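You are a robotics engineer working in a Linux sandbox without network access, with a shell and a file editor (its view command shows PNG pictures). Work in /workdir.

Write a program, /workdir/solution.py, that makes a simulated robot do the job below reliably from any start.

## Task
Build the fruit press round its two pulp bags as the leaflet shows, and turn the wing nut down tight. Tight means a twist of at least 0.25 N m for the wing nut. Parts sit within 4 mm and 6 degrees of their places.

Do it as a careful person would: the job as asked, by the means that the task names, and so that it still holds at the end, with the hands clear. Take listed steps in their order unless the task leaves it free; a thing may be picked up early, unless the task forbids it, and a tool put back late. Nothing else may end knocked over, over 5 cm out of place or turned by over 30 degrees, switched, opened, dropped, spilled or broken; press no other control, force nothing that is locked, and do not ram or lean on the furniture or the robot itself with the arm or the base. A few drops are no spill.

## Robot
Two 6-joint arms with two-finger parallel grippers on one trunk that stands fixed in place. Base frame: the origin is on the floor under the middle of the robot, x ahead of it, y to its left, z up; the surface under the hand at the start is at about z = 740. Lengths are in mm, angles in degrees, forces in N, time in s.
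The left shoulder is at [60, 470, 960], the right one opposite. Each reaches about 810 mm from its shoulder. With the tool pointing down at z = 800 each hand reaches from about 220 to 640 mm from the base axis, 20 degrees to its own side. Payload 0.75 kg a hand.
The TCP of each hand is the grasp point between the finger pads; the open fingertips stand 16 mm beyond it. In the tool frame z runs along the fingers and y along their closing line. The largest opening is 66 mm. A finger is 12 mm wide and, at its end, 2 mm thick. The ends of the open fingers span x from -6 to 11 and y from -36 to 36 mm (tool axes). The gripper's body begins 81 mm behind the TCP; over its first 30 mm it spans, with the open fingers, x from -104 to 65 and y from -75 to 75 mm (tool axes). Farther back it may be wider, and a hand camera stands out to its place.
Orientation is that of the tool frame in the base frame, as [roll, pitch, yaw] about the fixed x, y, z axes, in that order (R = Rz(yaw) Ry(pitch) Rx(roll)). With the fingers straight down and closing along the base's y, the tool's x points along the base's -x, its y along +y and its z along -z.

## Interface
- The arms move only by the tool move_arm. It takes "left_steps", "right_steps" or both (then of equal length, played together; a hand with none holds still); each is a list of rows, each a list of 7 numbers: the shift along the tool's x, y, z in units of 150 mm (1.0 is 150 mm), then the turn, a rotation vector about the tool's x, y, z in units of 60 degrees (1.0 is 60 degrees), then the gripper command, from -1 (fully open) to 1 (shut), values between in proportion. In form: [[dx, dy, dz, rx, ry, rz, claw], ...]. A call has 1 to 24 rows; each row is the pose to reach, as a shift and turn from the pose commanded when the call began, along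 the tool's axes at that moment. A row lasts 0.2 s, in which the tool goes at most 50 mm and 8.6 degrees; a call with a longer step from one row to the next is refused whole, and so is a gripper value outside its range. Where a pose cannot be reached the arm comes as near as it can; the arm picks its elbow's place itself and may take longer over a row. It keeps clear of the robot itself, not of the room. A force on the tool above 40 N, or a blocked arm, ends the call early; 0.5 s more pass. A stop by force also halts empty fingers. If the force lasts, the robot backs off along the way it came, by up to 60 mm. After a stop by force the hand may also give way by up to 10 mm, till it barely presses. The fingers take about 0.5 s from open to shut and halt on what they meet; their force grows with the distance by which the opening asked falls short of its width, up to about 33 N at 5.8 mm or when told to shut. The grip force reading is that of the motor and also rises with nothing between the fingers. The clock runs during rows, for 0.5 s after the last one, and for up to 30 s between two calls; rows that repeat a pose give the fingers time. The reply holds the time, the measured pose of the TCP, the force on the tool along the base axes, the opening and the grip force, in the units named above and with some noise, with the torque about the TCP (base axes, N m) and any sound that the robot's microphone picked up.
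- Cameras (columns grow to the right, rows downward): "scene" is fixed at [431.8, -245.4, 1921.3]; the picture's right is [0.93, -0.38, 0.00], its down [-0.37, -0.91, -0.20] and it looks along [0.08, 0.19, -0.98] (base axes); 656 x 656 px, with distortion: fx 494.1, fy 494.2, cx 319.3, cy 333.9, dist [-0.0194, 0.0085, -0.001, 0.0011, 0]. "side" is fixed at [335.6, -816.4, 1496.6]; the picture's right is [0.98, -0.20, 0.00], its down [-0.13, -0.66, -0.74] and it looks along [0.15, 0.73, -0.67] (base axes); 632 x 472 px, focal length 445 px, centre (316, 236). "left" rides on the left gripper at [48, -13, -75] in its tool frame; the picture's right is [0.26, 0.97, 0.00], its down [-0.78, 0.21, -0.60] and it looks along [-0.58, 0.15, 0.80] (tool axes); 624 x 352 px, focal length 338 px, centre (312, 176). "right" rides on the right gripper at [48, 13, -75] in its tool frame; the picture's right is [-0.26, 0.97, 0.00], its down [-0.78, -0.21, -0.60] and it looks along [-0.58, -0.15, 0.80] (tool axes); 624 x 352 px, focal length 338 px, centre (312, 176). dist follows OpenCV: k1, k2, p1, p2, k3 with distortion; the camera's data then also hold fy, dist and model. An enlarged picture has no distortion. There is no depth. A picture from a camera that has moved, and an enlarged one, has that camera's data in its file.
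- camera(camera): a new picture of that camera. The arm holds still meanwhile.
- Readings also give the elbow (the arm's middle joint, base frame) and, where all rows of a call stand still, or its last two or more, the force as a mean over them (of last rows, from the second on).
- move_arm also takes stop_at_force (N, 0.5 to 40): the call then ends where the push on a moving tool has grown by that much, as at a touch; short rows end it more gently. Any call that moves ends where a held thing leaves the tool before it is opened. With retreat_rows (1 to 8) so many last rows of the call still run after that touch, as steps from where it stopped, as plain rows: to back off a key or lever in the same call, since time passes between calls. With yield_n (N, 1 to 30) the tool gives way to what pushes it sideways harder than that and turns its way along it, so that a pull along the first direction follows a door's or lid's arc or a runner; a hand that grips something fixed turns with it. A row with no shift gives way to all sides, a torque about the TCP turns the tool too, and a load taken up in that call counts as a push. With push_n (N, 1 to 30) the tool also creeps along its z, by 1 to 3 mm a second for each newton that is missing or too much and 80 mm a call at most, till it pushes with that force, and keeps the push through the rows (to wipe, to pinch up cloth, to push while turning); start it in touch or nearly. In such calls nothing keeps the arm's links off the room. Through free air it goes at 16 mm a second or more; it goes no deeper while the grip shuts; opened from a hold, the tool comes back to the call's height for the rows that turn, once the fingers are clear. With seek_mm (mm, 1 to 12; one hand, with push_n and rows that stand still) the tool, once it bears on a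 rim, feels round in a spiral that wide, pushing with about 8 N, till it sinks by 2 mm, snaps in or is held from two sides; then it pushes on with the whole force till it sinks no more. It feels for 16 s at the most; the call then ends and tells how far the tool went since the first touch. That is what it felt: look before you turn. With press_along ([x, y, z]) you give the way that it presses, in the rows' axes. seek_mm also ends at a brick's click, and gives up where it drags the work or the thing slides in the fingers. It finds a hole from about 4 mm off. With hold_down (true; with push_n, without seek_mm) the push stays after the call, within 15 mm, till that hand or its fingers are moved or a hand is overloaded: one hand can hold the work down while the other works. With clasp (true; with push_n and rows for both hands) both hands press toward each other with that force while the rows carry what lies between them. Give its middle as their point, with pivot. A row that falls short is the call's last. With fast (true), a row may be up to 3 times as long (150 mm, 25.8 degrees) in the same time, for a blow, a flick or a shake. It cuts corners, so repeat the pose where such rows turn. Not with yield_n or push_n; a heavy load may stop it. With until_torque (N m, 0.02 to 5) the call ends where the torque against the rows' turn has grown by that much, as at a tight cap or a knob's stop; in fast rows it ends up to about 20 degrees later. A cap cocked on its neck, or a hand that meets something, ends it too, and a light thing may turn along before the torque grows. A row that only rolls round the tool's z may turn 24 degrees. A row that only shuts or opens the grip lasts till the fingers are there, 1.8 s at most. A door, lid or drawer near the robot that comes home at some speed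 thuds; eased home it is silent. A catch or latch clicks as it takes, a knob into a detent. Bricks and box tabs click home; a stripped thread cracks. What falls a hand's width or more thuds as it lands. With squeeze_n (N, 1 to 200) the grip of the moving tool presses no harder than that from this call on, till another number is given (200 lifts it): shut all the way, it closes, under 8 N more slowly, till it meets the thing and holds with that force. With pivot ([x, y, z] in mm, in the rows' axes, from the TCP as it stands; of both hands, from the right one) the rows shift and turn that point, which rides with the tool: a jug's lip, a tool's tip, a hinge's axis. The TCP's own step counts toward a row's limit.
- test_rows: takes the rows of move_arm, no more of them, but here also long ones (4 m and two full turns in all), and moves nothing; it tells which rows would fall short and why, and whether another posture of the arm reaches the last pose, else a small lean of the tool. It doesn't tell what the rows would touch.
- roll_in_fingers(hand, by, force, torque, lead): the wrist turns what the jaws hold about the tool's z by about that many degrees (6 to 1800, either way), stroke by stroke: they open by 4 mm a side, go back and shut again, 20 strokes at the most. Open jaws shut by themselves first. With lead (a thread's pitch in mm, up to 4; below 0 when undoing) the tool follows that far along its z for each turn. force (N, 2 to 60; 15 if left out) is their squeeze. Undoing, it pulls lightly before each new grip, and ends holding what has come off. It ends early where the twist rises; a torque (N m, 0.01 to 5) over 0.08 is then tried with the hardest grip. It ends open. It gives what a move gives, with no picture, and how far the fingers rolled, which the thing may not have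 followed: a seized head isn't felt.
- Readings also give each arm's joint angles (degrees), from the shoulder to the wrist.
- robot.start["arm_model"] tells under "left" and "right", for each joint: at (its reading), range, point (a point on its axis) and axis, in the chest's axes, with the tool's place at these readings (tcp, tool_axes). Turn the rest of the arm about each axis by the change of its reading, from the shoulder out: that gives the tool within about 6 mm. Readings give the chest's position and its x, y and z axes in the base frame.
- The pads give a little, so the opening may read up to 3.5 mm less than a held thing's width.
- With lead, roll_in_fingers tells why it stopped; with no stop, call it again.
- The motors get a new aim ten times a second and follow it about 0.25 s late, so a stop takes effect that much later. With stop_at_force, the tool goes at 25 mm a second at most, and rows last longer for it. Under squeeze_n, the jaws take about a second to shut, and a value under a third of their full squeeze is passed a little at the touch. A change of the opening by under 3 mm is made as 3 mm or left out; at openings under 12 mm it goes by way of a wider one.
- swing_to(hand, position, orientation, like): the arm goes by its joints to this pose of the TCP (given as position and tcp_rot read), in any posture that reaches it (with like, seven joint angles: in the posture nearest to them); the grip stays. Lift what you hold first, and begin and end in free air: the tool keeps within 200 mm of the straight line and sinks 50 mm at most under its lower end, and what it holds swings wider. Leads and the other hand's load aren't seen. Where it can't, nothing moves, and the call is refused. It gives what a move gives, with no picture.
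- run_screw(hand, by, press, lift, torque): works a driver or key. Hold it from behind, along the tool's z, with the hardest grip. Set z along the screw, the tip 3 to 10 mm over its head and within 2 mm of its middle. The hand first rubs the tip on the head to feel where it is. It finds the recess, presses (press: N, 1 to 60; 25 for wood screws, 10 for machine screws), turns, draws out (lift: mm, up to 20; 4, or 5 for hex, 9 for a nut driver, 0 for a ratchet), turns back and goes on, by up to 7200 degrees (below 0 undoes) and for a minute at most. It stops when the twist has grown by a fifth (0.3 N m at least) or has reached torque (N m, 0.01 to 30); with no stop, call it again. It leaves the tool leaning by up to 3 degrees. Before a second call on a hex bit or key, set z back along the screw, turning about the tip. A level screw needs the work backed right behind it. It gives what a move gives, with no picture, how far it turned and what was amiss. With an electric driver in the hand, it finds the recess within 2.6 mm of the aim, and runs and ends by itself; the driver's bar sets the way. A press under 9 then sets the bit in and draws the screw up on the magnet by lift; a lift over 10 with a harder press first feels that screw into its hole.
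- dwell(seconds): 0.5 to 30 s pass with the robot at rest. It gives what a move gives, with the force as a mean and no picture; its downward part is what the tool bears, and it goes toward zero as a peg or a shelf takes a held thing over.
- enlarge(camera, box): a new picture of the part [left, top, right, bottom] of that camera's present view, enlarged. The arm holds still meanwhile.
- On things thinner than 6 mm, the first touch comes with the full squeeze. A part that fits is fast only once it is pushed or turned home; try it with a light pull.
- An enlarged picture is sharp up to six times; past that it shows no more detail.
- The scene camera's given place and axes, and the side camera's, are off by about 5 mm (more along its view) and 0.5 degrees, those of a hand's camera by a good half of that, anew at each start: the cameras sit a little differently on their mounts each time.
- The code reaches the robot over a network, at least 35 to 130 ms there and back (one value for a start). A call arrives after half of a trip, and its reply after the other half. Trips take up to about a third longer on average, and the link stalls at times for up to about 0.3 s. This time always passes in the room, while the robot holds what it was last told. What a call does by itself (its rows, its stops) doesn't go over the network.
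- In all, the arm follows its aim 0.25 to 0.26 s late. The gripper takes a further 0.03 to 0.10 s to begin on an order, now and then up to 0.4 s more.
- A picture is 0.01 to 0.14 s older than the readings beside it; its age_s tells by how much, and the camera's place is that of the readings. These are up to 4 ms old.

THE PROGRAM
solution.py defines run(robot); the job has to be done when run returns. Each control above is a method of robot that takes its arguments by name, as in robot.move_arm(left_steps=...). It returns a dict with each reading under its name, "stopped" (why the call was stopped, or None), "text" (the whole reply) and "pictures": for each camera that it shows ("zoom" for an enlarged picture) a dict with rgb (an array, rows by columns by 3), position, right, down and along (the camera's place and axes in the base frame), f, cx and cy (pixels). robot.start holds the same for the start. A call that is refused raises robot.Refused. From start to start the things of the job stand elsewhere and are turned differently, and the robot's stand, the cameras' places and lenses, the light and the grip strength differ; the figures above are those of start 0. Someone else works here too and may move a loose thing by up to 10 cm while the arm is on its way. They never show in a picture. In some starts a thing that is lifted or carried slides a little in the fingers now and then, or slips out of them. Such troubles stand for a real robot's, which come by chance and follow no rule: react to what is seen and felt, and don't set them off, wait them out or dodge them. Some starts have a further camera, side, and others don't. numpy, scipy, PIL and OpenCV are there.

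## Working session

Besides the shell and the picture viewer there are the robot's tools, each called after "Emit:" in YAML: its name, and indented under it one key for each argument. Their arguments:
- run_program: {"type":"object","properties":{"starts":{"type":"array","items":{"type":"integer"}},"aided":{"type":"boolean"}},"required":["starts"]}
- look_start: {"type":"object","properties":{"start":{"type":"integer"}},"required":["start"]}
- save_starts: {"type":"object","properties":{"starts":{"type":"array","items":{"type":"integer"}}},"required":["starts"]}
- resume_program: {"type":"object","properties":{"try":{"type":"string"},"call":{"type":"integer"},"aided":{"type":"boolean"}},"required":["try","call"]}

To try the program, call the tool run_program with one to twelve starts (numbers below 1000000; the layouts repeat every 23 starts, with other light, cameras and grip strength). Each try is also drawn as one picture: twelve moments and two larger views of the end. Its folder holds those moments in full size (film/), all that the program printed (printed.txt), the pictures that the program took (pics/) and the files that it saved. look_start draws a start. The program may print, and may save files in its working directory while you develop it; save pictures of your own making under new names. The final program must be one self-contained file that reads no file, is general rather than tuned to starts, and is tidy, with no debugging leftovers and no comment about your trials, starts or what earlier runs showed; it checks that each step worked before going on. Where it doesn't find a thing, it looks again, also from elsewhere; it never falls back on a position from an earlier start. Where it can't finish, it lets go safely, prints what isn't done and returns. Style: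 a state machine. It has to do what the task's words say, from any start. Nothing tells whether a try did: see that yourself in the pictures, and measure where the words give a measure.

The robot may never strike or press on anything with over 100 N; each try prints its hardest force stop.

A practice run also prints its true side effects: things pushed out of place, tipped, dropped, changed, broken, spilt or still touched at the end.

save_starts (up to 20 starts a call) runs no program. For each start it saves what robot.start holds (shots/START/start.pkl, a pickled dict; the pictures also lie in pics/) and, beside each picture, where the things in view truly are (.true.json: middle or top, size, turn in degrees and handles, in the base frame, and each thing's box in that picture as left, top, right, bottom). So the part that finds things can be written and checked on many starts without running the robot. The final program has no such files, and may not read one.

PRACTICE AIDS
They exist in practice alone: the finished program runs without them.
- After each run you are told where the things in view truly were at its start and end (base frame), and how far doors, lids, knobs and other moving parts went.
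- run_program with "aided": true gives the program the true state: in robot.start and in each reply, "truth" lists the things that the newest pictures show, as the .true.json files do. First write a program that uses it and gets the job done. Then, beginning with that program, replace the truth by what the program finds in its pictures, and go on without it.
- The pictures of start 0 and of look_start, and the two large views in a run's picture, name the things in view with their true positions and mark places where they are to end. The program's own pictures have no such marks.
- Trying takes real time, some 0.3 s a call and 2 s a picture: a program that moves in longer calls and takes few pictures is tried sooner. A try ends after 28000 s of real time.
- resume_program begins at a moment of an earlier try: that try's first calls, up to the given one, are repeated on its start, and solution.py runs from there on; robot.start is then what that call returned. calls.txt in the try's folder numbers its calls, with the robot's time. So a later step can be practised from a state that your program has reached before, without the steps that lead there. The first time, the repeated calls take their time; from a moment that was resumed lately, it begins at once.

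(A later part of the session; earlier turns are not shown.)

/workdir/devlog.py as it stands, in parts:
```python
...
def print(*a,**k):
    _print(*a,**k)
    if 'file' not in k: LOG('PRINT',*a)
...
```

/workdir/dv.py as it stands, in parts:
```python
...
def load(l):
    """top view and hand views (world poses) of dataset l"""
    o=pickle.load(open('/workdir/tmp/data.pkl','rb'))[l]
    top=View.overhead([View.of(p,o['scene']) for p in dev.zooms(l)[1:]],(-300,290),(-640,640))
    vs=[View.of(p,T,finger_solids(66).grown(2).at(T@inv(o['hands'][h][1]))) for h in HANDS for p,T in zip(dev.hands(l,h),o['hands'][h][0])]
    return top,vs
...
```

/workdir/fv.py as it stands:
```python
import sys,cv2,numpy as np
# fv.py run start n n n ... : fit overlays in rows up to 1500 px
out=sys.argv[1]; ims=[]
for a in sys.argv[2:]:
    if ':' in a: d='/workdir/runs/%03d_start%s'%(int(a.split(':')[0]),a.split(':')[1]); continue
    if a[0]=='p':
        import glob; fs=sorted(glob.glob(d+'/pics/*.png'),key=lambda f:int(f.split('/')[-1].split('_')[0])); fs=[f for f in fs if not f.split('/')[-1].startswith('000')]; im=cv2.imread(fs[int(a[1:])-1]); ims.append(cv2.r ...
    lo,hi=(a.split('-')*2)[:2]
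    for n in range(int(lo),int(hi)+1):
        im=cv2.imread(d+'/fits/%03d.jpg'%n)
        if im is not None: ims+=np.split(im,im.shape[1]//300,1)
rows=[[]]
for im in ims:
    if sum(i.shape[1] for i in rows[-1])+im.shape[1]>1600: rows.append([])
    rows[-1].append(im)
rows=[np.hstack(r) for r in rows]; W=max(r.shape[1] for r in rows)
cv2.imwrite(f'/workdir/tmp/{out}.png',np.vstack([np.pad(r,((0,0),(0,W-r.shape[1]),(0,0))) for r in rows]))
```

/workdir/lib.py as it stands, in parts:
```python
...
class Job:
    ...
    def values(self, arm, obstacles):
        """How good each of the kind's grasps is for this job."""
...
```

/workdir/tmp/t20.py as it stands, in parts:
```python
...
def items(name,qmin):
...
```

```bash
cd /workdir; cat src/52_nudging.py; W=200 ./st 25 111 | head -40
```

```text
# ---------------------------------------------------------------- planning to move a part with the fingertips

FINGERTIP, HOVER = np.array([5.5, 0, 16]), 7.0
# Parts under this weight may be dragged along the bench by their top, and passed to and fro.
LIGHT = 0.06
# Standing a bag up: how far the fingertips have drawn and sunk, and how hard they draw and press down.
TIPPING = np.array([(0, 2, 0, 8), (7, 2, 2, 8), (28, 2, 2, 8), (35, 2, 0, 8), (70, 2, 0, 8), (84, -8, 0, 0)])


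class Nudge(Taking):
    """How the fingertips move a part without holding it. They come to it like in a Taking, go on by the
    shift touch, make a level stroke, and leave it at the pose outcome."""

    def __init__(self, arm, part, tool, opening, q, score, touch, stroke, outcome):
        super().__init__(arm, part, inv(part.pose) @ tool, None, opening, 0.0, q, score)
        self.touch, self.stroke, self.outcome = touch, stroke, outcome
        self.tips = outcome[2, :3] @ part.pose[2, :3] < 0.7


def flats(part):
    """Spots on a part, with their normals, that are wide enough for a fingertip."""
    spots, normals = apply(part.pose, part.kind.points), part.kind.normals @ part.pose[:3, :3].T
    around = 7 * unit(np.cross(normals[:, None], np.vstack([np.eye(3), -np.eye(3)])))
    wide = part.solids.distance((spots - 3 * normals)[:, None] + around, 1).max(1) < 0
    return spots[wide], normals[wide]


def handholds(part, count=14):
    """Spots far apart, with their normals, to drag a part by its top or to push it by its side."""
    if fallen(part):
        flat, across, axis = -part.pose[:3, 0], part.pose[:3, 1], part.pose[:3, 2]
        tops = [19.5 * flat + aside * across for aside in (0, 19, -19)] if flat[2] > 0 else [19.5 * Z]
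        return [*((part.middle + top, Z) for top in tops), (part.middle + 43 * axis, axis), (part.middle - 43 * axis, -axis)]
    spots, normals = flats(part)
    height = GROUND.distance(spots)
    good = (((normals[:, 2] > 0.65) & (part.kind.weight < LIGHT))
            | ((normals[:, 2] > -0.65) & (normals[:, 2] < 0.3) & (height > 11) & (height < 28)))
    spots, normals, chosen = spots[good], normals[good], [0][:good.sum()]
    while len(chosen) < min(count, len(spots)):
        chosen.append(np.linalg.norm(spots[:, None] - spots[chosen], axis=2).min(1).argmax())
    return zip(spots[chosen], normals[chosen])


def slides(part, spot, strokes, swerving, steps=8):
    """A part's poses (stroke, step) while a fingertip that sticks to a spot on it makes straight strokes."""
    gyration = 0.72 * ((part.points - part.middle)[:, :2] ** 2).sum(1).max()
    poses = [part.pose + np.zeros((len(strokes), 1, 1))]
    for step in range(steps):
        contact = spot + strokes * step / steps
        lever = (contact - poses[-1][:, :3, 3]) * [1, 1, 0]
        spin = swerving * np.cross(lever, strokes / steps)[:, 2] / (gyration + (lever ** 2).sum(1))
        poses.append(shift(contact + strokes / steps) @ turn(Z, np.degrees(spin)) @ shift(-contact) @ poses[-1])
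    return np.stack(poses[1:], 1)


def unhindered(part, poses, obstacles):
    """Whether a part can go through the poses (last stack axis) without running into the obstacles."""
    sunk = np.minimum(obstacles.distance(apply(part.pose, part.kind.dots), 0), 0)
    return (obstacles.distance(apply(poses, part.kind.dots), 0) - sunk).min((-1, -2)) > -1.5


def stroking(arm, part, spot, normal, strokes, outcomes, obstacles):
    """For each stroke the best Nudge, if any, by which the fingers make it from a spot on a part.
    They are shut, or else spread across a fallen bag, which would roll or swerve under one fingertip."""
    if fallen(part):
        opening, rolls = 36.0, np.array([0, 180])
        azimuths = azimuth(part.pose[:, 2]) + np.add.outer((0, 180), (0, 18, -18, 36, -36) if normal[2] > 0.5 else [0]).ravel()
    else:
        opening, rolls = 0.0, np.array([0, 180, 90, -90])
        azimuths = azimuth(part.middle - arm.shoulder) + np.arange(-100, 101, 20)
    aims = (turn(Z, azimuths)[:, None, None] @ turn(Y, np.arange(120, 181, 12))[:, None] @ turn(Z, rolls)).reshape(-1, 4, 4)
    touch = -(HOVER + opening / 3) * normal
    tools = shift(spot - touch) @ aims @ shift(-FINGERTIP)
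    scores = appraise(arm, tools[:, None], opening, obstacles + part.solids)[0]
    tools = tools[ranked(scores + np.abs(aims[:, 2, 0]) - 2 * aims[:, :3, 2] @ normal, 24)[::1 if opening else 2]]
    for stroke, outcome in zip(strokes, outcomes):
        scores, q = appraise(arm, shift(touch + np.outer((0, 0.3, 0.65, 1), stroke)) @ tools[:, None], opening, obstacles)
        for i in ranked(scores - 0.1 * np.arange(len(tools)), 1):
            yield Nudge(arm, part, tools[i], opening, q[i], scores[i] - np.linalg.norm(stroke) / 40, touch, stroke, outcome)


def slidings(arm, part, obstacles):
    """The Nudges by which an arm can slide a part along the bench, and not off it.
    A bag on its round side would roll unless it is dragged by the side that trails."""
    for spot, normal in handholds(part):
        on_top = normal[2] > 0.5
        ways = AROUND if on_top else heading(azimuth(-normal) + np.array([0, 18, -18, 33, -33][:5 - 2 * fallen(part)]))
        if on_top and fallen(part) and part.pose[2, 0] < 0:
            ways = ways[np.abs((spot - part.middle + 23 * ways) @ part.pose[:3, 1]) < 11]
        strokes = np.vstack([length * ways for length in (13, 30, 55, 85, 120)[int(part.kind.weight > LIGHT):]])
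        poses = slides(part, spot, strokes, not on_top and not fallen(part))
        x, y = poses[:, -1, :2, 3].T
        free = unhindered(part, poses, obstacles + GROUND) & (x > np.clip(part.middle[0] - 14, -244, -200)) & (np.abs(y) < 540)
        yield from stroking(arm, part, spot, normal, strokes[free], poses[free, -1], obstacles)


def tippings(arm, part, obstacles):
    """The Nudges that stand a fallen bag on an end: the fingertips press on it near that end and draw it over.
    It has to come to stand clear of the mat's edge."""
    askew, pitches, rolls = np.array(list(itertools.product((0, 18, -18, 36, -36), (58, 51, 44), (0, 180, 90, -90)))).T
    for way in np.outer((1, -1), part.pose[:3, 2])[:2 * fallen(part)]:
        ahead, up, touch = unit(way * [1, 1, 0]), unit(Z - way[2] * way), -11 * Z
        hinge, spot = part.middle + 40 * way - 19.5 * up, part.middle + 22 * way + 19.5 * up
        poses = shift(hinge) @ turn(np.cross(Z, ahead), np.linspace(0, angle_between(way, -Z), 7)) @ shift(-hinge) @ part.pose
        outside = MAT_COLUMN.distance(apply(poses[-1], part.kind.corners))
        clear = max(outside.min(), -outside.max())
        if clear > 2 and unhindered(part, shift(4 * Z) @ poses[1:], obstacles.grown(3)):
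            tools = shift(spot - touch) @ pointing(azimuth(ahead) + askew, pitches, rolls) @ shift(-FINGERTIP)
            scores, q = appraise(arm, shift(touch + TIPPING[[0, 4, 5], :2] @ [ahead, -Z]) @ tools[:, None], 0.0, obstacles)
            scores = scores - np.abs(pitches - 57) / 10 - np.abs(askew) / 12 - (rolls % 180 == 0) + min(clear - 25, 0) / 4
            for i in ranked(scores, 6)[::2]:
                yield Nudge(arm, part, tools[i], 0.0, q[i], scores[i], touch, TIPPING[-1, 0] * ahead, poses[-1])


def prospect(nudge, obstacles):
    """How handily a part will lie after a Nudge. A fallen bag should be easy to stand up even if it goes astray."""
    arm, moved = nudge.arm, Part(nudge.part.kind, nudge.outcome)
    if fallen(moved):
        level = shift(moved.middle) @ turn(Z, azimuth(moved.pose[:, 2])) @ turn(Y, 90)
        return np.mean([max((tip.score for tip in tippings(arm, Part(BAG, shift(astray) @ level), obstacles)), default=-15)
                        for astray in (0 * Z, *(12 * heading(np.arange(0, 360, 90))))]) - 15
    ease = np.sort(pick_options(arm, moved, obstacles, *SQUARE[0])[0] + Grasps.of(moved.kind).merits)[-40:].clip(-12).mean()
    return (ease + obstacles.distance(moved.points, 40).mean() / 4 - 10 * pinned(moved, obstacles)
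            - max(np.linalg.norm(moved.middle - arm.shoulder) - 600, 0) / 8)


def plan_nudging(arms, parts, job, values, surroundings, failures):
    """The Nudge after which one of the parts is best to be taken, or else lies most handily; None if there is none."""
    nudges = [nudge for part in parts for arm in arms if np.linalg.norm(part.middle - arm.shoulder) < 830
              for sort in (tippings, slidings) for nudge in sort(arm, part, surroundings(part))]
    distinct = {}
    for nudge in nudges:
        nudge.score -= 7 * likeness(nudge.tool, failures)
    for nudge in sorted(nudges, key=lambda nudge: nudge.score):
        distinct[tuple((twist(nudge.outcome @ inv(nudge.part.pose) @ shift(nudge.part.middle)) / 14).round())] = nudge
    ranking = sorted(distinct.values(), key=lambda nudge: -nudge.score - prospect(nudge, surroundings(nudge.part)) - 50 * nudge.tips)
    possible = [nudge for nudge in ranking[:25] if nudge.find_way(surroundings(nudge.part))]

    def taking_after(nudge, styles):
        return plan_picking(arms, [Part(job.kind, nudge.outcome)], job, values, lambda _: surroundings(nudge.part), [], styles)

    return (next((nudge for nudge in possible[:10] if fallen(nudge.part) or taking_after(nudge, SQUARE)), None)
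            or max(possible[:16], key=lambda nudge: getattr(taking_after(nudge, ASKEW), "score", -np.inf), default=None))


def plan_adjusting(arms, part, goal, obstacles):
    """The best Nudge that drags a part in the press by its top to a goal close by; None if there is none.
    From its trailing end, a tall part is least likely to tip."""
    spots, normals = flats(part)
    nudges, way = [], unit((goal[:3, 3] - part.middle) * [1, 1, 0])
    for spot in spots[normals[:, 2] > 0.9]:
        stroke = (apply(goal @ inv(part.pose), spot[None]) - spot) * [1, 1, 0]
        outcomes = shift(stroke) @ part.pose
        left = np.linalg.norm(apply(outcomes[0] - goal, part.kind.corners)[:, :2], axis=1).max()
        for nudge in (nudge for arm in arms for nudge in stroking(arm, part, spot, Z, stroke, outcomes, obstacles)):
            nudge.score -= 2 * left + (spot - part.middle) @ way / 8
            nudges.append(nudge)
    return next((nudge for nudge in sorted(nudges, key=lambda nudge: -nudge.score)[:10] if nudge.find_way(obstacles)), None)
6s c3 SURVEY sleeve 
71s c58 PICK sleeve[-165 -155 792] right w19 pad[-0 0 31] dir[0.0,-0.0,-1.0] q[41 24 102 7 55 59] then left score 9.2 skew 0
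118s c72 HAND_OVER sleeve[-184 -58 920] left w19 pad[-0 -0 -31] dir[-0.18,-0.94,-0.3] q[47 40 93 106 50 53] then None score 1.9 skew 0
139s c90 PUT [0 0 858] drop 3 q[45 28 90 -2 -30 3] score 1.0
143s c91 REFUSED swing_to it found no way there; nothing moved
182s c121 PICK stave[0 189 812] left w10 pad[0 8 52] dir[0.0,-0.76,-0.65] q[17 36 87 64 55 -108] then None score 20.7 skew 0
204s c134 STOPPED row 6 (left hand): the force on the tool passed its limit at 40 N (the readings are from after the stop)
204s c134 PRINT PICK: the left arm stopped: stopped in row 6 (left hand): the force on the tool passed its limit at 40 N (the readings are from after the stop)
207s c136 STOPPED row 6 (left hand): the force on the tool passed its limit at 40 N (the readings are from after the stop)
207s c136 PRINT RECOVER: the left arm stopped: stopped in row 6 (left hand): the force on the tool passed its limit at 40 N (the readings are from after the stop)
209s c138 STOPPED row 5 (left hand): the force on the tool passed its limit at 40 N (the readings are from after the stop)
209s c138 PRINT RECOVER: the left arm stopped: stopped in row 5 (left hand): the force on the tool passed its limit at 40 N (the readings are from after the stop)
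212s c140 STOPPED row 5 (left hand): the force on the tool passed its limit at 40 N (the readings are from after the stop)
212s c140 PRINT RECOVER: the left arm stopped: stopped in row 5 (left hand): the force on the tool passed its limit at 40 N (the readings are from after the stop)
216s c142 STOPPED row 7 (left hand): the held thing left the tool
216s c142 PRINT RECOVER: the left arm stopped: stopped in row 7 (left hand): the held thing left the tool
217s c143 SURVEY stave 
247s c169 PICK stave[-36 212 812] left w10 pad[0 0 42] dir[0.72,0.26,-0.64] q[51 31 102 -64 51 -63] then None score 17.1 skew 0
276s c181 PUT [55 19 852] drop 2 q[34 48 54 -134 -45 -61] score 4.8
279s c182 REFUSED swing_to it found no way there; nothing moved
309s c210 PICK stave[56 278 812] left w30 pad[0 0 52] dir[0.15,-0.3,-0.94] q[16 35 78 -159 -56 -58] then right score 12.4 skew 0
325s c222 HAND_OVER stave[-184 -58 920] right w10 pad[0 0 0] dir[0.43,0.88,-0.18] q[44 16 137 -15 -53 20] then None score 4.8 skew 0
354s c243 PUT [55 -18 852] drop 2 q[30 50 52 41 50 123] score 4.5
393s c276 PICK stave[-44 365 812] left w10 pad[-0 0 52] dir[-0.28,-0.57,-0.77] q[-0 33 88 39 80 -130] then None score 17.1 skew 0
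410s c288 PUT [33 48 852] drop 2 q[42 38 63 -3 37 9] score 4.7
435s c313 PICK stave[100 406 757] left w30 pad[0 0 -42] dir[0.32,0.15,-0.94] q[9 53 65 -13 45 41] then right score 12.2 skew 0
453s c326 HAND_OVER stave[-184 -58 920] right w10 pad[0 -0 -52] dir[-0.42,0.81,-0.41] q[23 33 91 75 80 -10] then None score 4.8 skew 0
474s c344 PUT [34 -47 852] drop 2 q[37 34 70 4 38 5] score 4.8
508s c374 PICK stave[11 209 813] left w10 pad[0 0 -0] dir[-0.21,-0.76,-0.62] q[12 52 71 59 71 53] then None score 16.6 skew 0
518s c380 PRINT PICK: the stave is not where it was
522s c382 SURVEY stave 
554s c408 PICK stave[-158 342 812] left w10 pad[0 0 42] dir[0.09,-0.73,-0.68] q[-3 11 136 70 52 42] then None score 17.0 skew 0
568s c413 PRINT PICK: the stave is not where it was
571s c415 SURVEY stave 
600s c440 NUDGE side stave[1 439 800] left tip[-1 427 774] dir[-0.04,0.59,-0.81] stroke[-1 30 0] to[2 467 800] score 4.1
650s c453 SURVEY stave 
674s c478 PICK stave[-64 133 757] left w30 pad[3 -0 52] dir[0.01,-0.05,-1.0] q[45 42 83 5 51 48] then None score 12.4 skew 0
694s c491 PUT [-1 59 852] drop 2 q[25 48 80 110 68 47] score 2.4
715s c506 STOPPED row 5 (left hand): the arm was blocked (hand on something outside)
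715s c506 PRINT PUT: the left arm stopped: stopped in row 5 (left hand): the arm was blocked (hand on something outside)
```

```bash
cd /workdir; W=220 ./lg 25 111 121 143 | grep -v -E "cam |pan q"; W=220 ./lg 25 111 491 520 | grep -v -E "cam |pan q"|head -50; grep -E "^ *(13[0-9]|14[0-2])\b" runs/025_start111/calls.txt | cut -c1-200
```

```text
182s c121 fit11 inspect sleeve q0.80 views [42,43,44] d [0.7 0.4 0.3 -0.2 0.3 0.2] at [0.7 0.4 858.3]
182s c121 MISFIT sleeve [0.2,0.06] [0.7 0.4 0.3 -0.2 0.3 0.2]
182s c121 CHOOSE stave 
182s c121 PICK stave take stave[0 189 812] left w10 pad[0 8 52] dir[0.0,-0.76,-0.65] q[17 36 87 64 55 -108] way[-0 53 45] then None score 20.7 skew 0
187s c122 jaws l 20 -> 19.8 force 0.1
189s c123 swing_to [26 20 0 98 37 14 -65] [25.8,21.3,0.0,98.9,38.1,13.7,-66.2]
193s c125 swing l [11 29 89 60 62 -107] 3 err [-0.2 0 0.2 0.2 -0.4 -0.6]
194s c126 glide l 1mm miss [0.9 0.4 -0.9] F [-0 0 -3] open 19.8
194s c127 fit12 close_in stave q0.70 views [45] d [0.9 0.3 2.1 -1 0.5 -1.3] at [0.9 189.5 814.2]
196s c128 glide l 32mm miss [-0.1 -0 -0.1] F [-8 2 2] open 19.8
196s c129 fit13 close_in stave q0.77 views [45,46] d [0.7 1.3 2.6 -1.1 0.4 -1 ] at [0.8 190.5 814.7]
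198s c130 glide l 34mm miss [1.6 0.2 -0.2] F [-6 2 2] open 19.8
199s c131 glide l 3mm miss [-0.8 1.9 -0.9] F [9 -1 -4] open 19.8
200s c132 glide l 4mm miss [2.8 -0.2 -0.2] F [-8 2 1] open 19.8
202s c133 jaws l 0 -> 9.0 force 28.2
204s c134 STOPPED move_arm stopped in row 6 (left hand): the force on the tool passed its limit at 40 N (the readings are from after the stop); the commanded pose is now the measured one [([0.19,0.01,-0.07],[1.7,-1.0,-1.
204s c134 PRINT PICK: the left arm stopped: stopped in row 6 (left hand): the force on the tool passed its limit at 40 N (the readings are from after the stop); the commanded pose is now the measured one
204s c134 RECOVER stave 
207s c136 STOPPED move_arm stopped in row 6 (left hand): the force on the tool passed its limit at 40 N (the readings are from after the stop); the commanded pose is now the measured one [([0.04,0.03,-0.21],[2.9,-1.1,-0.
207s c136 PRINT RECOVER: the left arm stopped: stopped in row 6 (left hand): the force on the tool passed its limit at 40 N (the readings are from after the stop); the commanded pose is now the measured one
207s c136 RECOVER stave 
209s c138 STOPPED move_arm stopped in row 5 (left hand): the force on the tool passed its limit at 40 N (the readings are from after the stop); the commanded pose is now the measured one [([0.14,0.01,-0.17],[4.9,0.0,2.5]
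209s c138 PRINT RECOVER: the left arm stopped: stopped in row 5 (left hand): the force on the tool passed its limit at 40 N (the readings are from after the stop); the commanded pose is now the measured one
209s c138 RECOVER stave 
212s c140 STOPPED move_arm stopped in row 5 (left hand): the force on the tool passed its limit at 40 N (the readings are from after the stop); the commanded pose is now the measured one [([0.1,-0.15,-0.11],[0.6,-0.4,-0.
212s c140 PRINT RECOVER: the left arm stopped: stopped in row 5 (left hand): the force on the tool passed its limit at 40 N (the readings are from after the stop); the commanded pose is now the measured one
212s c140 RECOVER stave 
216s c142 STOPPED move_arm stopped in row 7 (left hand): the held thing left the tool; the commanded pose is now the measured one [([-0.06,0.05,0.0],[0.1,-0.3,-0.4]),([-0.01,-0.01,0.01],[1.6,0.0,0.3])]
216s c142 PRINT RECOVER: the left arm stopped: stopped in row 7 (left hand): the held thing left the tool; the commanded pose is now the measured one
216s c142 RECOVER stave 
217s c143 SURVEY stave 
694s c491 fit58 look_in_hand stave q0.60 views [183,184] d [-1.2 -0.9 0.1 -0.8 0.3 -0.6] at [-63.4 129.6 831.5]
694s c491 CARRY stave 
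694s c491 PUT stave put [-1 59 852] drop 2 q[25 48 80 110 68 47] in[[10.0,32.0,10.0],[21.0,64.0,20.0]] back[-1 66 23] score 2.4
698s c492 swing l [17 45 82 105 74 50] 2 err [-0.1 0.3 -0.9 -0.2 -0.1 0.5]
700s c493 jaws r 66 -> 66.0 force 0.0
704s c494 swing r [44 41 55 17 68 7] 1 err [0.1 0.1 -0.5 0 0.1 0.4]
705s c495 glide r 5mm miss [0.6 1 0.4] F [1 1 3] open 66.0
706s c496 glide l 4mm miss [0.2 -0.9 0.6] F [9 -3 -6] open 28.8
706s c499 fit59 measure_load stave q0.75 views [185,186,187] d [-0.7 0.4 0.4 1.2 0.3 0.1] at [19.4 120.2 907.4]
709s c500 glide l 33mm miss [26.8 35 3.5] F [-9 17 9] open 28.8
709s c503 fit60 measure_load stave q0.74 views [188,189,190] d [0 -0.4 -0.8 -0.1 -0.1 -0.1] at [26.5 93.2 890.9]
712s c504 glide l 3mm miss [29.8 35.6 6.1] F [-5 18 9] open 28.8
714s c505 glide l 2mm miss [31.3 35 4.3] F [-9 22 12] open 28.8
715s c506 STOPPED move_arm stopped in row 5 (left hand): the arm was blocked (hand on something outside); the commanded pose is now the measured one [([-0.03,-0.01,-0.07],[-0.2,0.7,0.1]),([-0.12,0.08,0.08],[6.4,5.2,1.8])
715s c506 PRINT PUT: the left arm stopped: stopped in row 5 (left hand): the arm was blocked (hand on something outside); the commanded pose is now the measured one
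715s c506 RECOVER stave 
716s c507 EXAMINE stave 
720s c508 swing r [0 -45 117 0 105 0] 1 err [1 -0.8 0.3 0.5 -0.3 1 ]
724s c509 swing l [46 -7 136 159 31 108] 2 err [4.2 -0.3 0.4 2.7 1.2 -3.8]
726s c510 glide l 3mm miss [-22.9 -13.3 2.1] F [-4 4 -1] open 28.8
728s c513 glide l 7mm miss [-16 -12.4 3.1] F [-1 2 -5] open 28.8
728s c515 EXAMINED moved [0.4 -1.1 0.9 -1.5 -0 0.1] pad [3.5 2 53.4]
728s c515 fit61 examine
728s c515 CARRY stave 
728s c515 PUT stave put [-1 59 852] drop 2 q[25 48 81 111 68 46] in[[10.0,32.0,10.0],[21.0,64.0,20.0]] back[-2 66 24] score 3.7
737s c516 swing l [17 44 83 105 73 49] 2 err [1.6 -0.3 -1 -0.5 -0.6 0.5]
737s c516 jaws r 66 -> 66.0 force 0.0
741s c517 swing r [44 41 55 17 68 7] 1 err [0.1 0.2 -1.2 0 0.4 0.1]
742s c518 glide r 8mm miss [0.4 0.6 0.1] F [-8 -8 -2] open 66.0
744s c519 glide l 4mm miss [-6.9 -15.4 4.6] F [10 -3 -4] open 28.8
130 198.1 s move_arm
131 199.4 s move_arm
132 200.5 s move_arm
133 201.8 s move_arm
134 203.5 s move_arm
135 204.7 s dwell
136 206.6 s move_arm
137 207.7 s dwell
138 209.4 s move_arm
139 210.6 s dwell
140 212.2 s move_arm
141 213.4 s dwell
142 216.3 s move_arm
```

View /workdir/runs/025_start111/film.png

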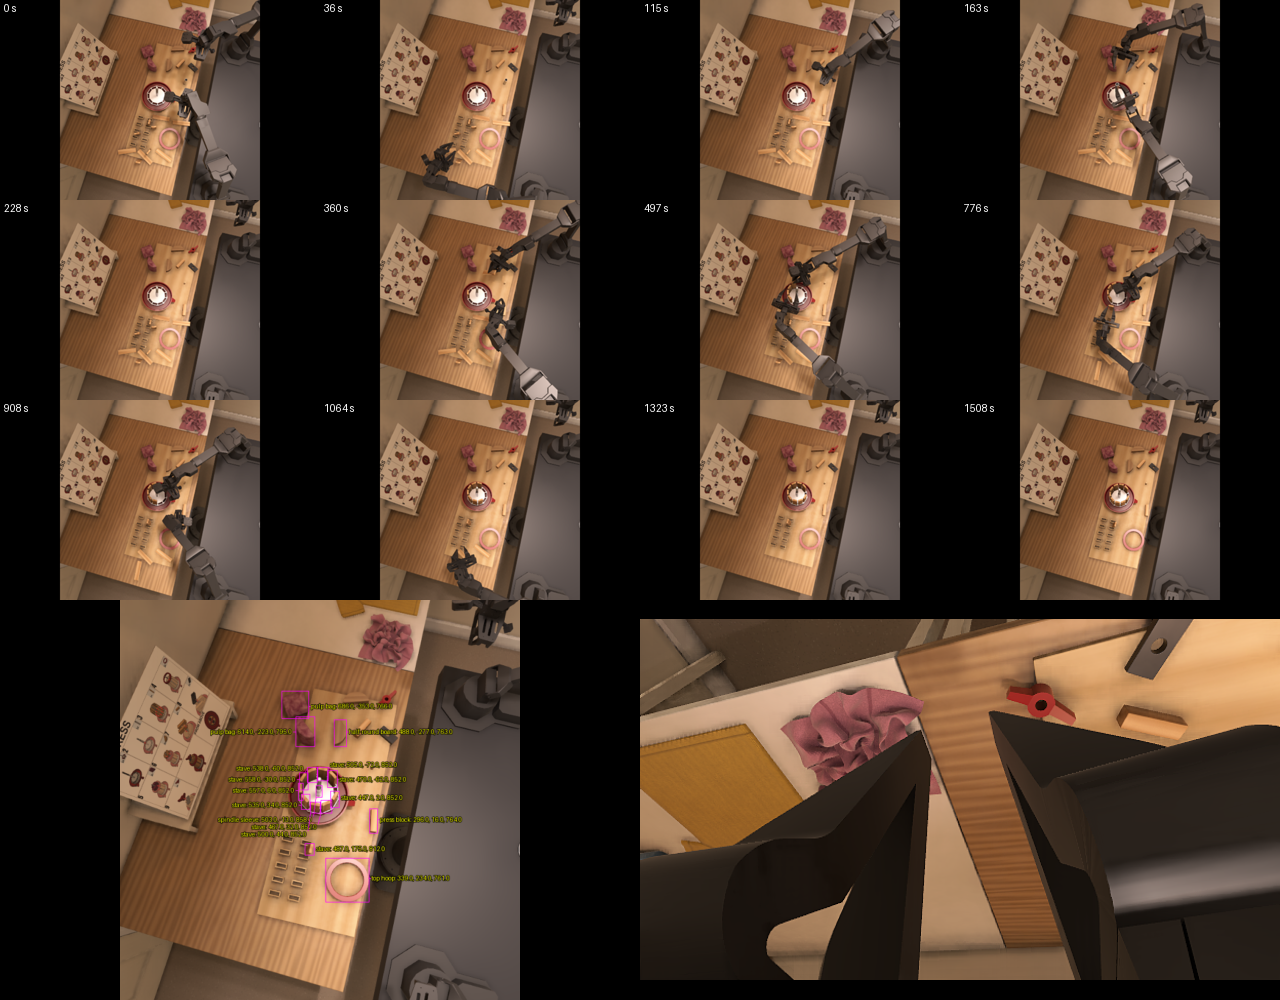

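```bash
cd /workdir; python - <<'E'
import json,glob
f=glob.glob('shots/19/pics/*scene*.true.json') or glob.glob('shots/19/*scene*.true.json')
d=json.load(open(f[0]))
for t in (d if isinstance(d,list) else d['things'] if 'things' in d else d.values()): print({k:v for k,v in t.items() if k!='box'})
E
W=400 ./lg 25 111 | grep "survey " | cut -c1-420 | sed -E 's/ (hoo|bag|nut|pla|boa|blo|sle)\[[^]]*\]q[0-9]+//g' | head -12; python fv.py a 25:111 12-13 p45 p46
```

```text
{'name': 'spindle sleeve', 'centre': [355.0, -175.0, 792.0], 'size': [19.0, 18.0, 80.0], 'yaw': -90.0, 'tilt': 0, 'foot_top_z': [752.0, 832.0]}
{'name': 'stave', 'centre': [521.0, 419.0, 800.0], 'size': [10.0, 30.0, 120.0], 'yaw': 95.0, 'tilt': 0, 'foot_top_z': [740.0, 860.0]}
{'name': 'stave', 'centre': [494.0, 390.0, 757.0], 'size': [10.0, 30.0, 120.0], 'yaw': -115.0, 'tilt': 90, 'foot_top_z': [752.0, 762.0]}
{'name': 'stave', 'centre': [456.0, 113.0, 757.0], 'size': [10.0, 30.0, 120.0], 'yaw': 170.0, 'tilt': 90, 'foot_top_z': [752.0, 762.0]}
{'name': 'stave', 'centre': [575.0, 258.0, 812.0], 'size': [10.0, 30.0, 120.0], 'yaw': -64.0, 'tilt': 0, 'foot_top_z': [752.0, 872.0]}
{'name': 'stave', 'centre': [377.0, 349.0, 757.0], 'size': [10.0, 30.0, 120.0], 'yaw': 170.0, 'tilt': 90, 'foot_top_z': [752.0, 762.0]}
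{'name': 'stave', 'centre': [476.0, 344.0, 812.0], 'size': [10.0, 30.0, 120.0], 'yaw': 154.0, 'tilt': 0, 'foot_top_z': [752.0, 872.0]}
{'name': 'stave', 'centre': [619.0, 385.0, 757.0], 'size': [10.0, 30.0, 120.0], 'yaw': -171.0, 'tilt': 90, 'foot_top_z': [752.0, 762.0]}
{'name': 'stave', 'centre': [313.0, 112.0, 757.0], 'size': [10.0, 30.0, 120.0], 'yaw': 6.0, 'tilt': 90, 'foot_top_z': [752.0, 762.0]}
{'name': 'stave', 'centre': [520.0, 169.0, 813.0], 'size': [10.0, 30.0, 120.0], 'yaw': 0.0, 'tilt': 0, 'foot_top_z': [753.0, 873.0]}
{'name': 'stave', 'centre': [484.0, 192.0, 812.0], 'size': [10.0, 30.0, 120.0], 'yaw': -71.0, 'tilt': 0, 'foot_top_z': [752.0, 872.0]}
{'name': 'top hoop', 'centre': [365.0, 234.0, 761.0], 'size': [144.0, 144.0, 19.0], 'yaw': -104.0, 'tilt': 0, 'foot_top_z': [752.0, 771.0]}
{'name': 'pulp bag', 'centre': [624.0, -233.0, 795.0], 'size': [99.0, 39.0, 86.0], 'yaw': -42.0, 'tilt': 0, 'foot_top_z': [752.0, 838.0]}
{'name': 'half-round board', 'centre': [495.0, -282.0, 763.0], 'size': [102.0, 43.0, 22.0], 'yaw': 101.0, 'tilt': 0, 'foot_top_z': [752.0, 774.0]}
{'name': 'press block', 'centre': [315.0, 18.0, 764.0], 'size': [80.0, 22.0, 24.0], 'yaw': 97.0, 'tilt': 0, 'foot_top_z': [752.0, 776.0]}
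{'name': 'pulp bag', 'centre': [689.0, -359.0, 766.0], 'size': [99.0, 39.0, 86.0], 'yaw': 125.0, 'tilt': 95, 'foot_top_z': [739.0, 792.0]}
71s c58 survey sta[-44,365,812]q61 sta[-36,212,812]q74 sta[-208,132,757]q75 sta[-143,370,756]q73 sta[-26,411,756]q73 sta[-64,133,757]q67 sta[56,278,812]q70 sta[100,406,757]q77 sta[0,189,8
247s c169 survey sta[100,406,757]q77 sta[-208,132,757]q71 sta[-36,212,812]q74 sta[-26,411,756]q73 sta[-143,370,756]q73 sta[56,278,812]q70 sta[-64,133,757]q67 sta[-44,365,812]q61 sta[1,439,800]q55 sta[11,209,81
554s c408 survey sta[-26,411,756]q73 sta[-143,370,756]q73 sta[-208,132,757]q75 sta[-64,133,757]q67 sta[1,439,800]q55 sta[-158,342,812]q61
600s c440 survey sta[-208,132,757]q75 sta[-26,411,756]q73 sta[-143,370,756]q71 sta[-64,133,757]q67 sta[1,439,800]q55 sta[-9,-237,812]q59
674s c478 survey sta[-208,132,757]q75 sta[-26,411,756]q73 sta[-143,370,757]q70 sta[-64,133,757]q67 sta[-9,-237,812]q59 sta[-3,504,749]q77
842s c589 survey sta[-83,185,757]q63 sta[-3,504,749]q77 sta[-208,132,757]q72 sta[-26,411,756]q73 sta[-143,370,757]q70 sta[-9,-237,812]q59
1070s c770 survey sta[-26,411,757]q77 sta[-9,-237,812]q59 sta[-125,346,757]q72
1241s c906 survey
1318s c962 survey sta[5,189,812]q69
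1408s c1033 survey sta[-1,190,812]q64
```

View /workdir/tmp/a.png

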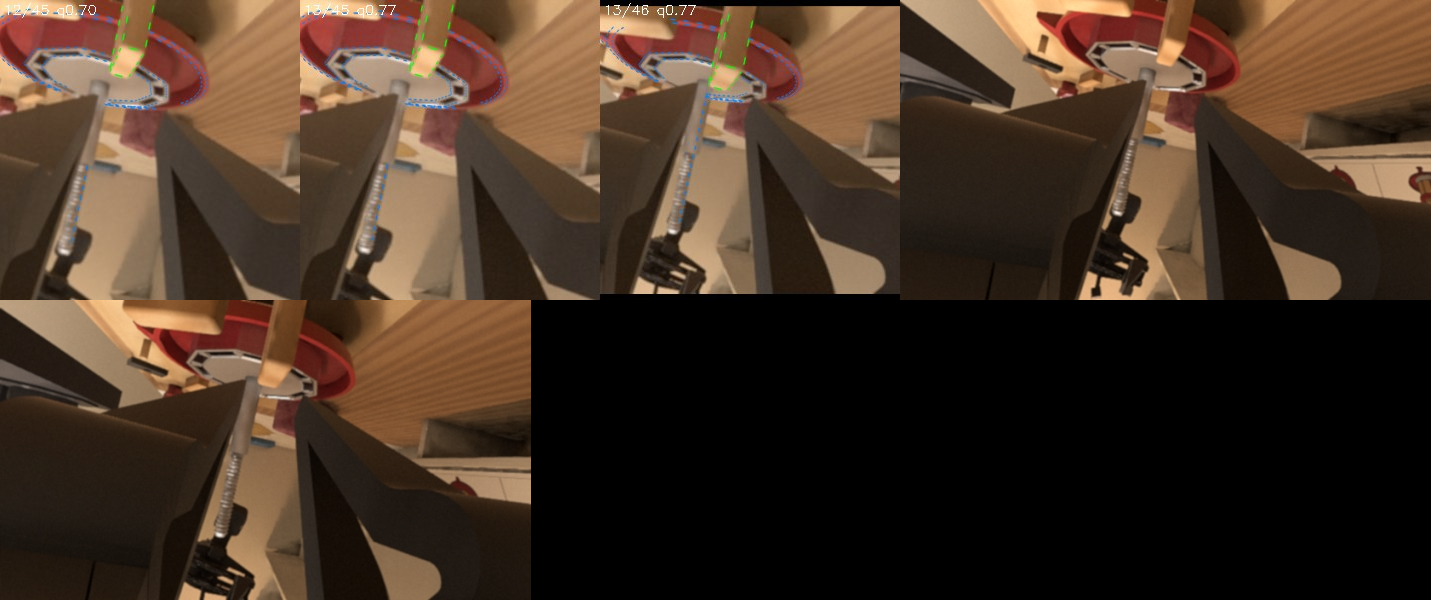

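```bash
cd /workdir; python - <<'E'
import json,glob
for s in range(23):
    d=json.load(open(glob.glob(f'shots/{s}/pics/*scene*.true.json')[0]))
    for t in (d if isinstance(d,list) else d['things'] if 'things' in d else d.values()):
        if t['name']=='stave' and t['tilt']<20 and t['foot_top_z'][0] not in (752,740): print(s,t['centre'],t['yaw'],t['tilt'],t['foot_top_z'])
E
grep "PRESS MOVED" runs/025_start111/log.txt | head -5; for s in 105 110; do echo == $s; W=175 ./st 25 $s | grep -v -E "PUT \[|HAND_OVER" | tail -32; done
```

```text
19 [520.0, 169.0, 813.0] 0.0 0 [753.0, 873.0]
227s c148 u45     PRESS MOVED to [-0.7  0.3  0.1]
1348s c981 u233     PRESS MOVED to [-2.8  0.9  0.4]
1448s c1054 u248     PRESS MOVED to [-17.5   6.1   2.2]
== 105
750s c609 PICK stave[-155 -151 812] left w30 pad[2 -0 54] dir[0.27,-0.57,-0.78] q[55 41 71 12 30 -22] then None score 12.5 skew 0
774s c614 PRINT PICK: the stave is not where it was
776s c615 SURVEY stave 
804s c641 NUDGE top stave[127 371 751] left tip[127 408 764] dir[0.41,-0.01,-0.91] stroke[0 30 0] to[127 401 751] score 4.0
854s c656 SURVEY stave 
881s c682 PICK stave[-176 -162 812] left w30 pad[2 -0 54] dir[0.3,-0.55,-0.78] q[58 41 73 3 28 -12] then None score 13.0 skew 0
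895s c688 PRINT PICK: the stave is not where it was
897s c689 SURVEY stave 
928s c715 NUDGE top stave[129 369 750] left tip[134 419 762] dir[0.54,-0.22,-0.81] stroke[0 30 0] to[129 399 750] score 4.0
978s c729 SURVEY stave 
1005s c755 NUDGE top stave[133 398 745] left tip[132 440 758] dir[0.55,-0.2,-0.81] stroke[-4 12 0] to[129 410 745] score 4.5
1059s c775 SURVEY stave 
1086s c801 NUDGE top stave[132 407 745] left tip[134 354 757] dir[0.41,0.01,-0.91] stroke[0 13 0] to[132 420 745] score 3.9
1141s c821 SURVEY stave 
1170s c847 NUDGE top stave[132 415 745] left tip[129 466 757] dir[0.56,-0.18,-0.81] stroke[-0 -13 0] to[132 402 745] score 4.5
1218s c860 SURVEY stave 
1244s c886 NUDGE top stave[134 399 745] left tip[141 362 757] dir[0.55,0.21,-0.81] stroke[-4 12 0] to[130 411 745] score 4.2
1293s c900 SURVEY stave 
1320s c926 NUDGE top stave[131 410 746] left tip[127 383 757] dir[0.41,0.01,-0.91] stroke[-0 -13 0] to[131 397 746] score 4.1
1376s c947 SURVEY stave 
1403s c973 NUDGE top stave[134 393 745] left tip[129 367 757] dir[0.45,-0.38,-0.81] stroke[0 13 0] to[134 406 745] score 4.1
1462s c996 SURVEY stave 
1492s c1024 NUDGE top stave[136 405 745] left tip[131 379 756] dir[0.41,0.01,-0.91] stroke[-8 11 0] to[129 416 745] score 4.1
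1546s c1044 SURVEY stave 
1574s c1070 NUDGE top stave[132 414 746] left tip[129 464 758] dir[0.44,0.39,-0.81] stroke[0 120 0] to[132 534 746] score 0.8
1628s c1084 SURVEY stave 
1657s c1112 PICK stave[128 526 749] left w30 pad[3 -0 24] dir[0.31,0.31,-0.9] q[-9 64 45 -20 51 -101] then None score 3.3 skew 13
1669s c1116 PRINT PICK: a pose is out of the left arm's reach
1670s c1117 SURVEY stave 
1697s c1143 PICK stave[128 528 746] left w30 pad[0 0 55] dir[0.43,0.07,-0.9] q[-18 64 46 5 45 41] then None score -1.5 skew 35
1712s c1152 PRINT PICK: the left hand meets something on its way to the stave
1717s c1153 PRINT Not done: fit the stave,fit the hoop,fit the bag,fit the bag,fit the board,fit the board,fit the block,fit the block,fit the plate,fit the nut,tighten the wi
== 110
605s c531 NUDGE top stave[77 101 763] left tip[37 112 780] dir[0.33,-0.49,-0.81] stroke[85 0 0] to[162 101 763] score 1.0
662s c551 SURVEY stave 
692s c578 PICK stave[102 139 757] left w30 pad[0 0 -42] dir[0.63,-0.06,-0.78] q[33 63 50 -28 35 82] then right score -0.6 skew 24
711s c584 PRINT PICK: the stave is not where it was
714s c586 SURVEY stave 
750s c613 NUDGE top stave[160 105 755] left tip[120 110 772] dir[0.5,-0.31,-0.81] stroke[8 11 0] to[168 115 755] score 3.5
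806s c634 SURVEY stave 
833s c660 PICK stave[179 149 757] left w30 pad[2 -0 54] dir[0.62,-0.09,-0.78] q[35 62 51 -27 35 47] then None score 5.1 skew 26
849s c666 PRINT PICK: the stave is not where it was
852s c668 SURVEY stave 
882s c694 PRINT CHOOSE: no stave can be taken
894s c695 SURVEY stave 
954s c750 PRINT CHOOSE: no stave can be taken
966s c751 SURVEY stave 
1024s c806 PRINT CHOOSE: no stave can be taken
1036s c807 SURVEY stave 
1096s c862 PRINT CHOOSE: no stave can be taken
1107s c863 SURVEY stave 
1166s c918 PRINT CHOOSE: no stave can be taken
1176s c919 SURVEY stave 
1236s c974 PRINT CHOOSE: no stave can be taken
1248s c975 SURVEY stave 
1308s c1030 PRINT CHOOSE: no stave can be taken
1320s c1031 SURVEY stave 
1380s c1086 PRINT CHOOSE: no stave can be taken
1391s c1087 SURVEY stave 
1450s c1142 PRINT CHOOSE: no stave can be taken
1462s c1143 SURVEY stave 
1522s c1198 PRINT CHOOSE: no stave can be taken
1534s c1199 SURVEY stave 
1592s c1254 PRINT CHOOSE: no stave can be taken
1592s c1254 PRINT Not done: fit the stave,fit the stave,fit the hoop,fit the bag,fit the bag,fit the board,fit the board,fit the block,fit the block,fit the plate,fit the nut,
```

```bash
cd /workdir; for s in 105 110; do echo == $s; W=600 ./lg 25 $s | grep "survey " | sed -E 's/ (hoo|bag|nut|pla|boa|blo|sle)\[[^]]*\]q[0-9]+//g; s/sta//g' | head -7; ls runs/025_start$s/survey*.jpg | sed 's/.*survey//' | sort -n | tr '\n' ' '; done;  W=175 ./st 25 110 | grep -v -E "PUT \[|HAND_OVER" | head -16; python - <<'E'
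import json,glob
for s in (13,18):
    d=json.load(open(glob.glob(f'shots/{s}/pics/*scene*.true.json')[0]))
    print(s,[(t['centre'],t['yaw'],t['tilt']) for t in (d if isinstance(d,list) else d['things'] if 'things' in d else d.values()) if t['name'] in('stave','spindle sleeve')])
E
```

```text
== 105
73s c58 survey [-40,373,757]q77 [113,178,812]q71 [47,413,758]q75 [-127,371,757]q78 [18,176,782]q72 [-178,89,757]q75 [-82,132,757]q78 [-21,513,755]q72 [-91,192,777]q77 [103,375,761]q49
750s c609 survey [-155,-151,812]q53
804s c641 survey [127,371,751]q62
881s c682 survey [-176,-162,812]q60
928s c715 survey [129,369,750]q71
1005s c755 survey [133,398,745]q67
1086s c801 survey [132,407,745]q68
24.jpg 230.jpg 245.jpg 260.jpg 275.jpg 290.jpg 305.jpg 320.jpg 335.jpg 350.jpg 365.jpg 380.jpg 395.jpg 410.jpg 424.jpg == 110
65s c58 survey [-115,386,757]q82 [-183,105,757]q78 [112,197,812]q76 [16,397,757]q77 [77,101,763]q80 [52,438,800]q64 [-125,-129,757]q75 [-4,322,767]q76 [102,139,757]q67 [2,147,773]q72
692s c578 survey [102,139,757]q67 [161,106,752]q78
750s c613 survey [160,105,755]q77 [181,128,745]q86
833s c660 survey [181,128,745]q86 [179,149,757]q60
882s c694 survey [239,189,745]q80 [182,116,745]q84
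954s c750 survey [182,116,745]q86 [239,189,745]q80
1024s c806 survey [182,117,745]q83 [239,189,745]q76
24.jpg 222.jpg 237.jpg 252.jpg 267.jpg 290.jpg 313.jpg 336.jpg 359.jpg 382.jpg 405.jpg 428.jpg 451.jpg 474.jpg 497.jpg 6s c3 SURVEY sleeve 
65s c58 PICK sleeve[-165 -156 792] right w19 pad[-0 0 31] dir[-0.0,-0.01,-1.0] q[46 26 99 -4 58 -55] then left score 9.2 skew 0
156s c115 PICK stave[2 147 773] left w10 pad[0 0 52] dir[0.05,-0.51,-0.86] q[29 40 93 -133 -37 -6] then None score 22.9 skew 0
223s c185 PICK stave[112 197 812] left w30 pad[0 0 52] dir[0.33,-0.88,-0.34] q[11 49 75 -86 -53 64] then right score 12.3 skew 0
296s c252 PICK stave[52 438 800] left w10 pad[0 0 52] dir[0.98,-0.13,-0.17] q[4 33 129 -0 -63 3] then None score 17.1 skew 0
344s c300 PICK stave[-4 322 767] left w10 pad[0 0 -52] dir[0.18,-0.01,-0.98] q[22 29 107 -3 34 28] then right score 12.1 skew 0
406s c358 PICK stave[-115 386 757] left w30 pad[2 0 -54] dir[-0.53,-0.35,-0.77] q[-1 49 80 24 86 -153] then None score 12.0 skew 0
429s c371 REFUSED swing_to it found no way there; nothing moved
455s c397 PICK stave[-125 -129 757] right w30 pad[3 0 -53] dir[0.5,-0.05,-0.87] q[62 32 111 -56 38 114] then None score 12.8 skew 0
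494s c434 PICK stave[-183 105 757] left w30 pad[3 0 -25] dir[0.03,0.0,-1.0] q[53 36 95 1 48 -20] then None score 13.3 skew 0
539s c476 PICK stave[16 397 757] left w30 pad[3 0 -24] dir[0.16,0.08,-0.98] q[11 41 86 -6 45 38] then right score 8.4 skew 0
605s c531 NUDGE top stave[77 101 763] left tip[37 112 780] dir[0.33,-0.49,-0.81] stroke[85 0 0] to[162 101 763] score 1.0
662s c551 SURVEY stave 
692s c578 PICK stave[102 139 757] left w30 pad[0 0 -42] dir[0.63,-0.06,-0.78] q[33 63 50 -28 35 82] then right score -0.6 skew 24
711s c584 PRINT PICK: the stave is not where it was
714s c586 SURVEY stave 
13 [([405.0, -75.0, 792.0], -90.0, 0), ([682.0, 258.0, 812.0], 113.0, 0), ([392.0, 169.0, 757.0], -164.0, 90), ([480.0, 272.0, 776.0], 122.0, 90), ([617.0, 493.0, 757.0], -136.0, 90), ([443.0, 451.0, 757.0], 174.0, 90), ([549.0, 592.0, 755.0], -177.0, 90), ([663.0, 442.0, 800.0], 93.0, 50), ([588.0, 256.0, 781.0], 135.0, 90), ([489.0, 212.0, 757.0], 174.0, 90), ([529.0, 452.0, 757.0], 175.0, 90)]
18 [([355.0, -175.0, 792.0], -90.0, 0), ([405.0, 366.0, 757.0], 172.0, 90), ([597.0, 81.0, 765.0], 111.0, 97), ([622.0, 119.0, 757.0], 111.0, 90), ([516.0, 302.0, 767.0], -93.0, 90), ([396.0, -149.0, 757.0], 172.0, 90), ([572.0, 417.0, 800.0], -95.0, 0), ([522.0, 127.0, 772.0], 83.0, 85), ([536.0, 376.0, 757.0], 172.0, 90), ([631.0, 177.0, 812.0], 110.0, 0), ([337.0, 85.0, 757.0], 172.0, 90)]
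```

```bash
cd /workdir; python - <<'E'
import cv2,numpy as np
ims=[]
for f in ('025_start105/survey24','025_start105/survey230','025_start105/survey275','025_start110/survey24'):
    im=cv2.imread(f'runs/{f}.jpg'); h,w=im.shape[:2]; c=im[int(.12*h):int(.92*h),:int(.56*w)]; ims.append(cv2.resize(c,(700,int(700*c.shape[0]/c.shape[1]))))
cv2.imwrite('tmp/a.png',np.vstack([np.hstack(ims[:2]),np.hstack(ims[2:])]))
E
```

```text
(no output)
```

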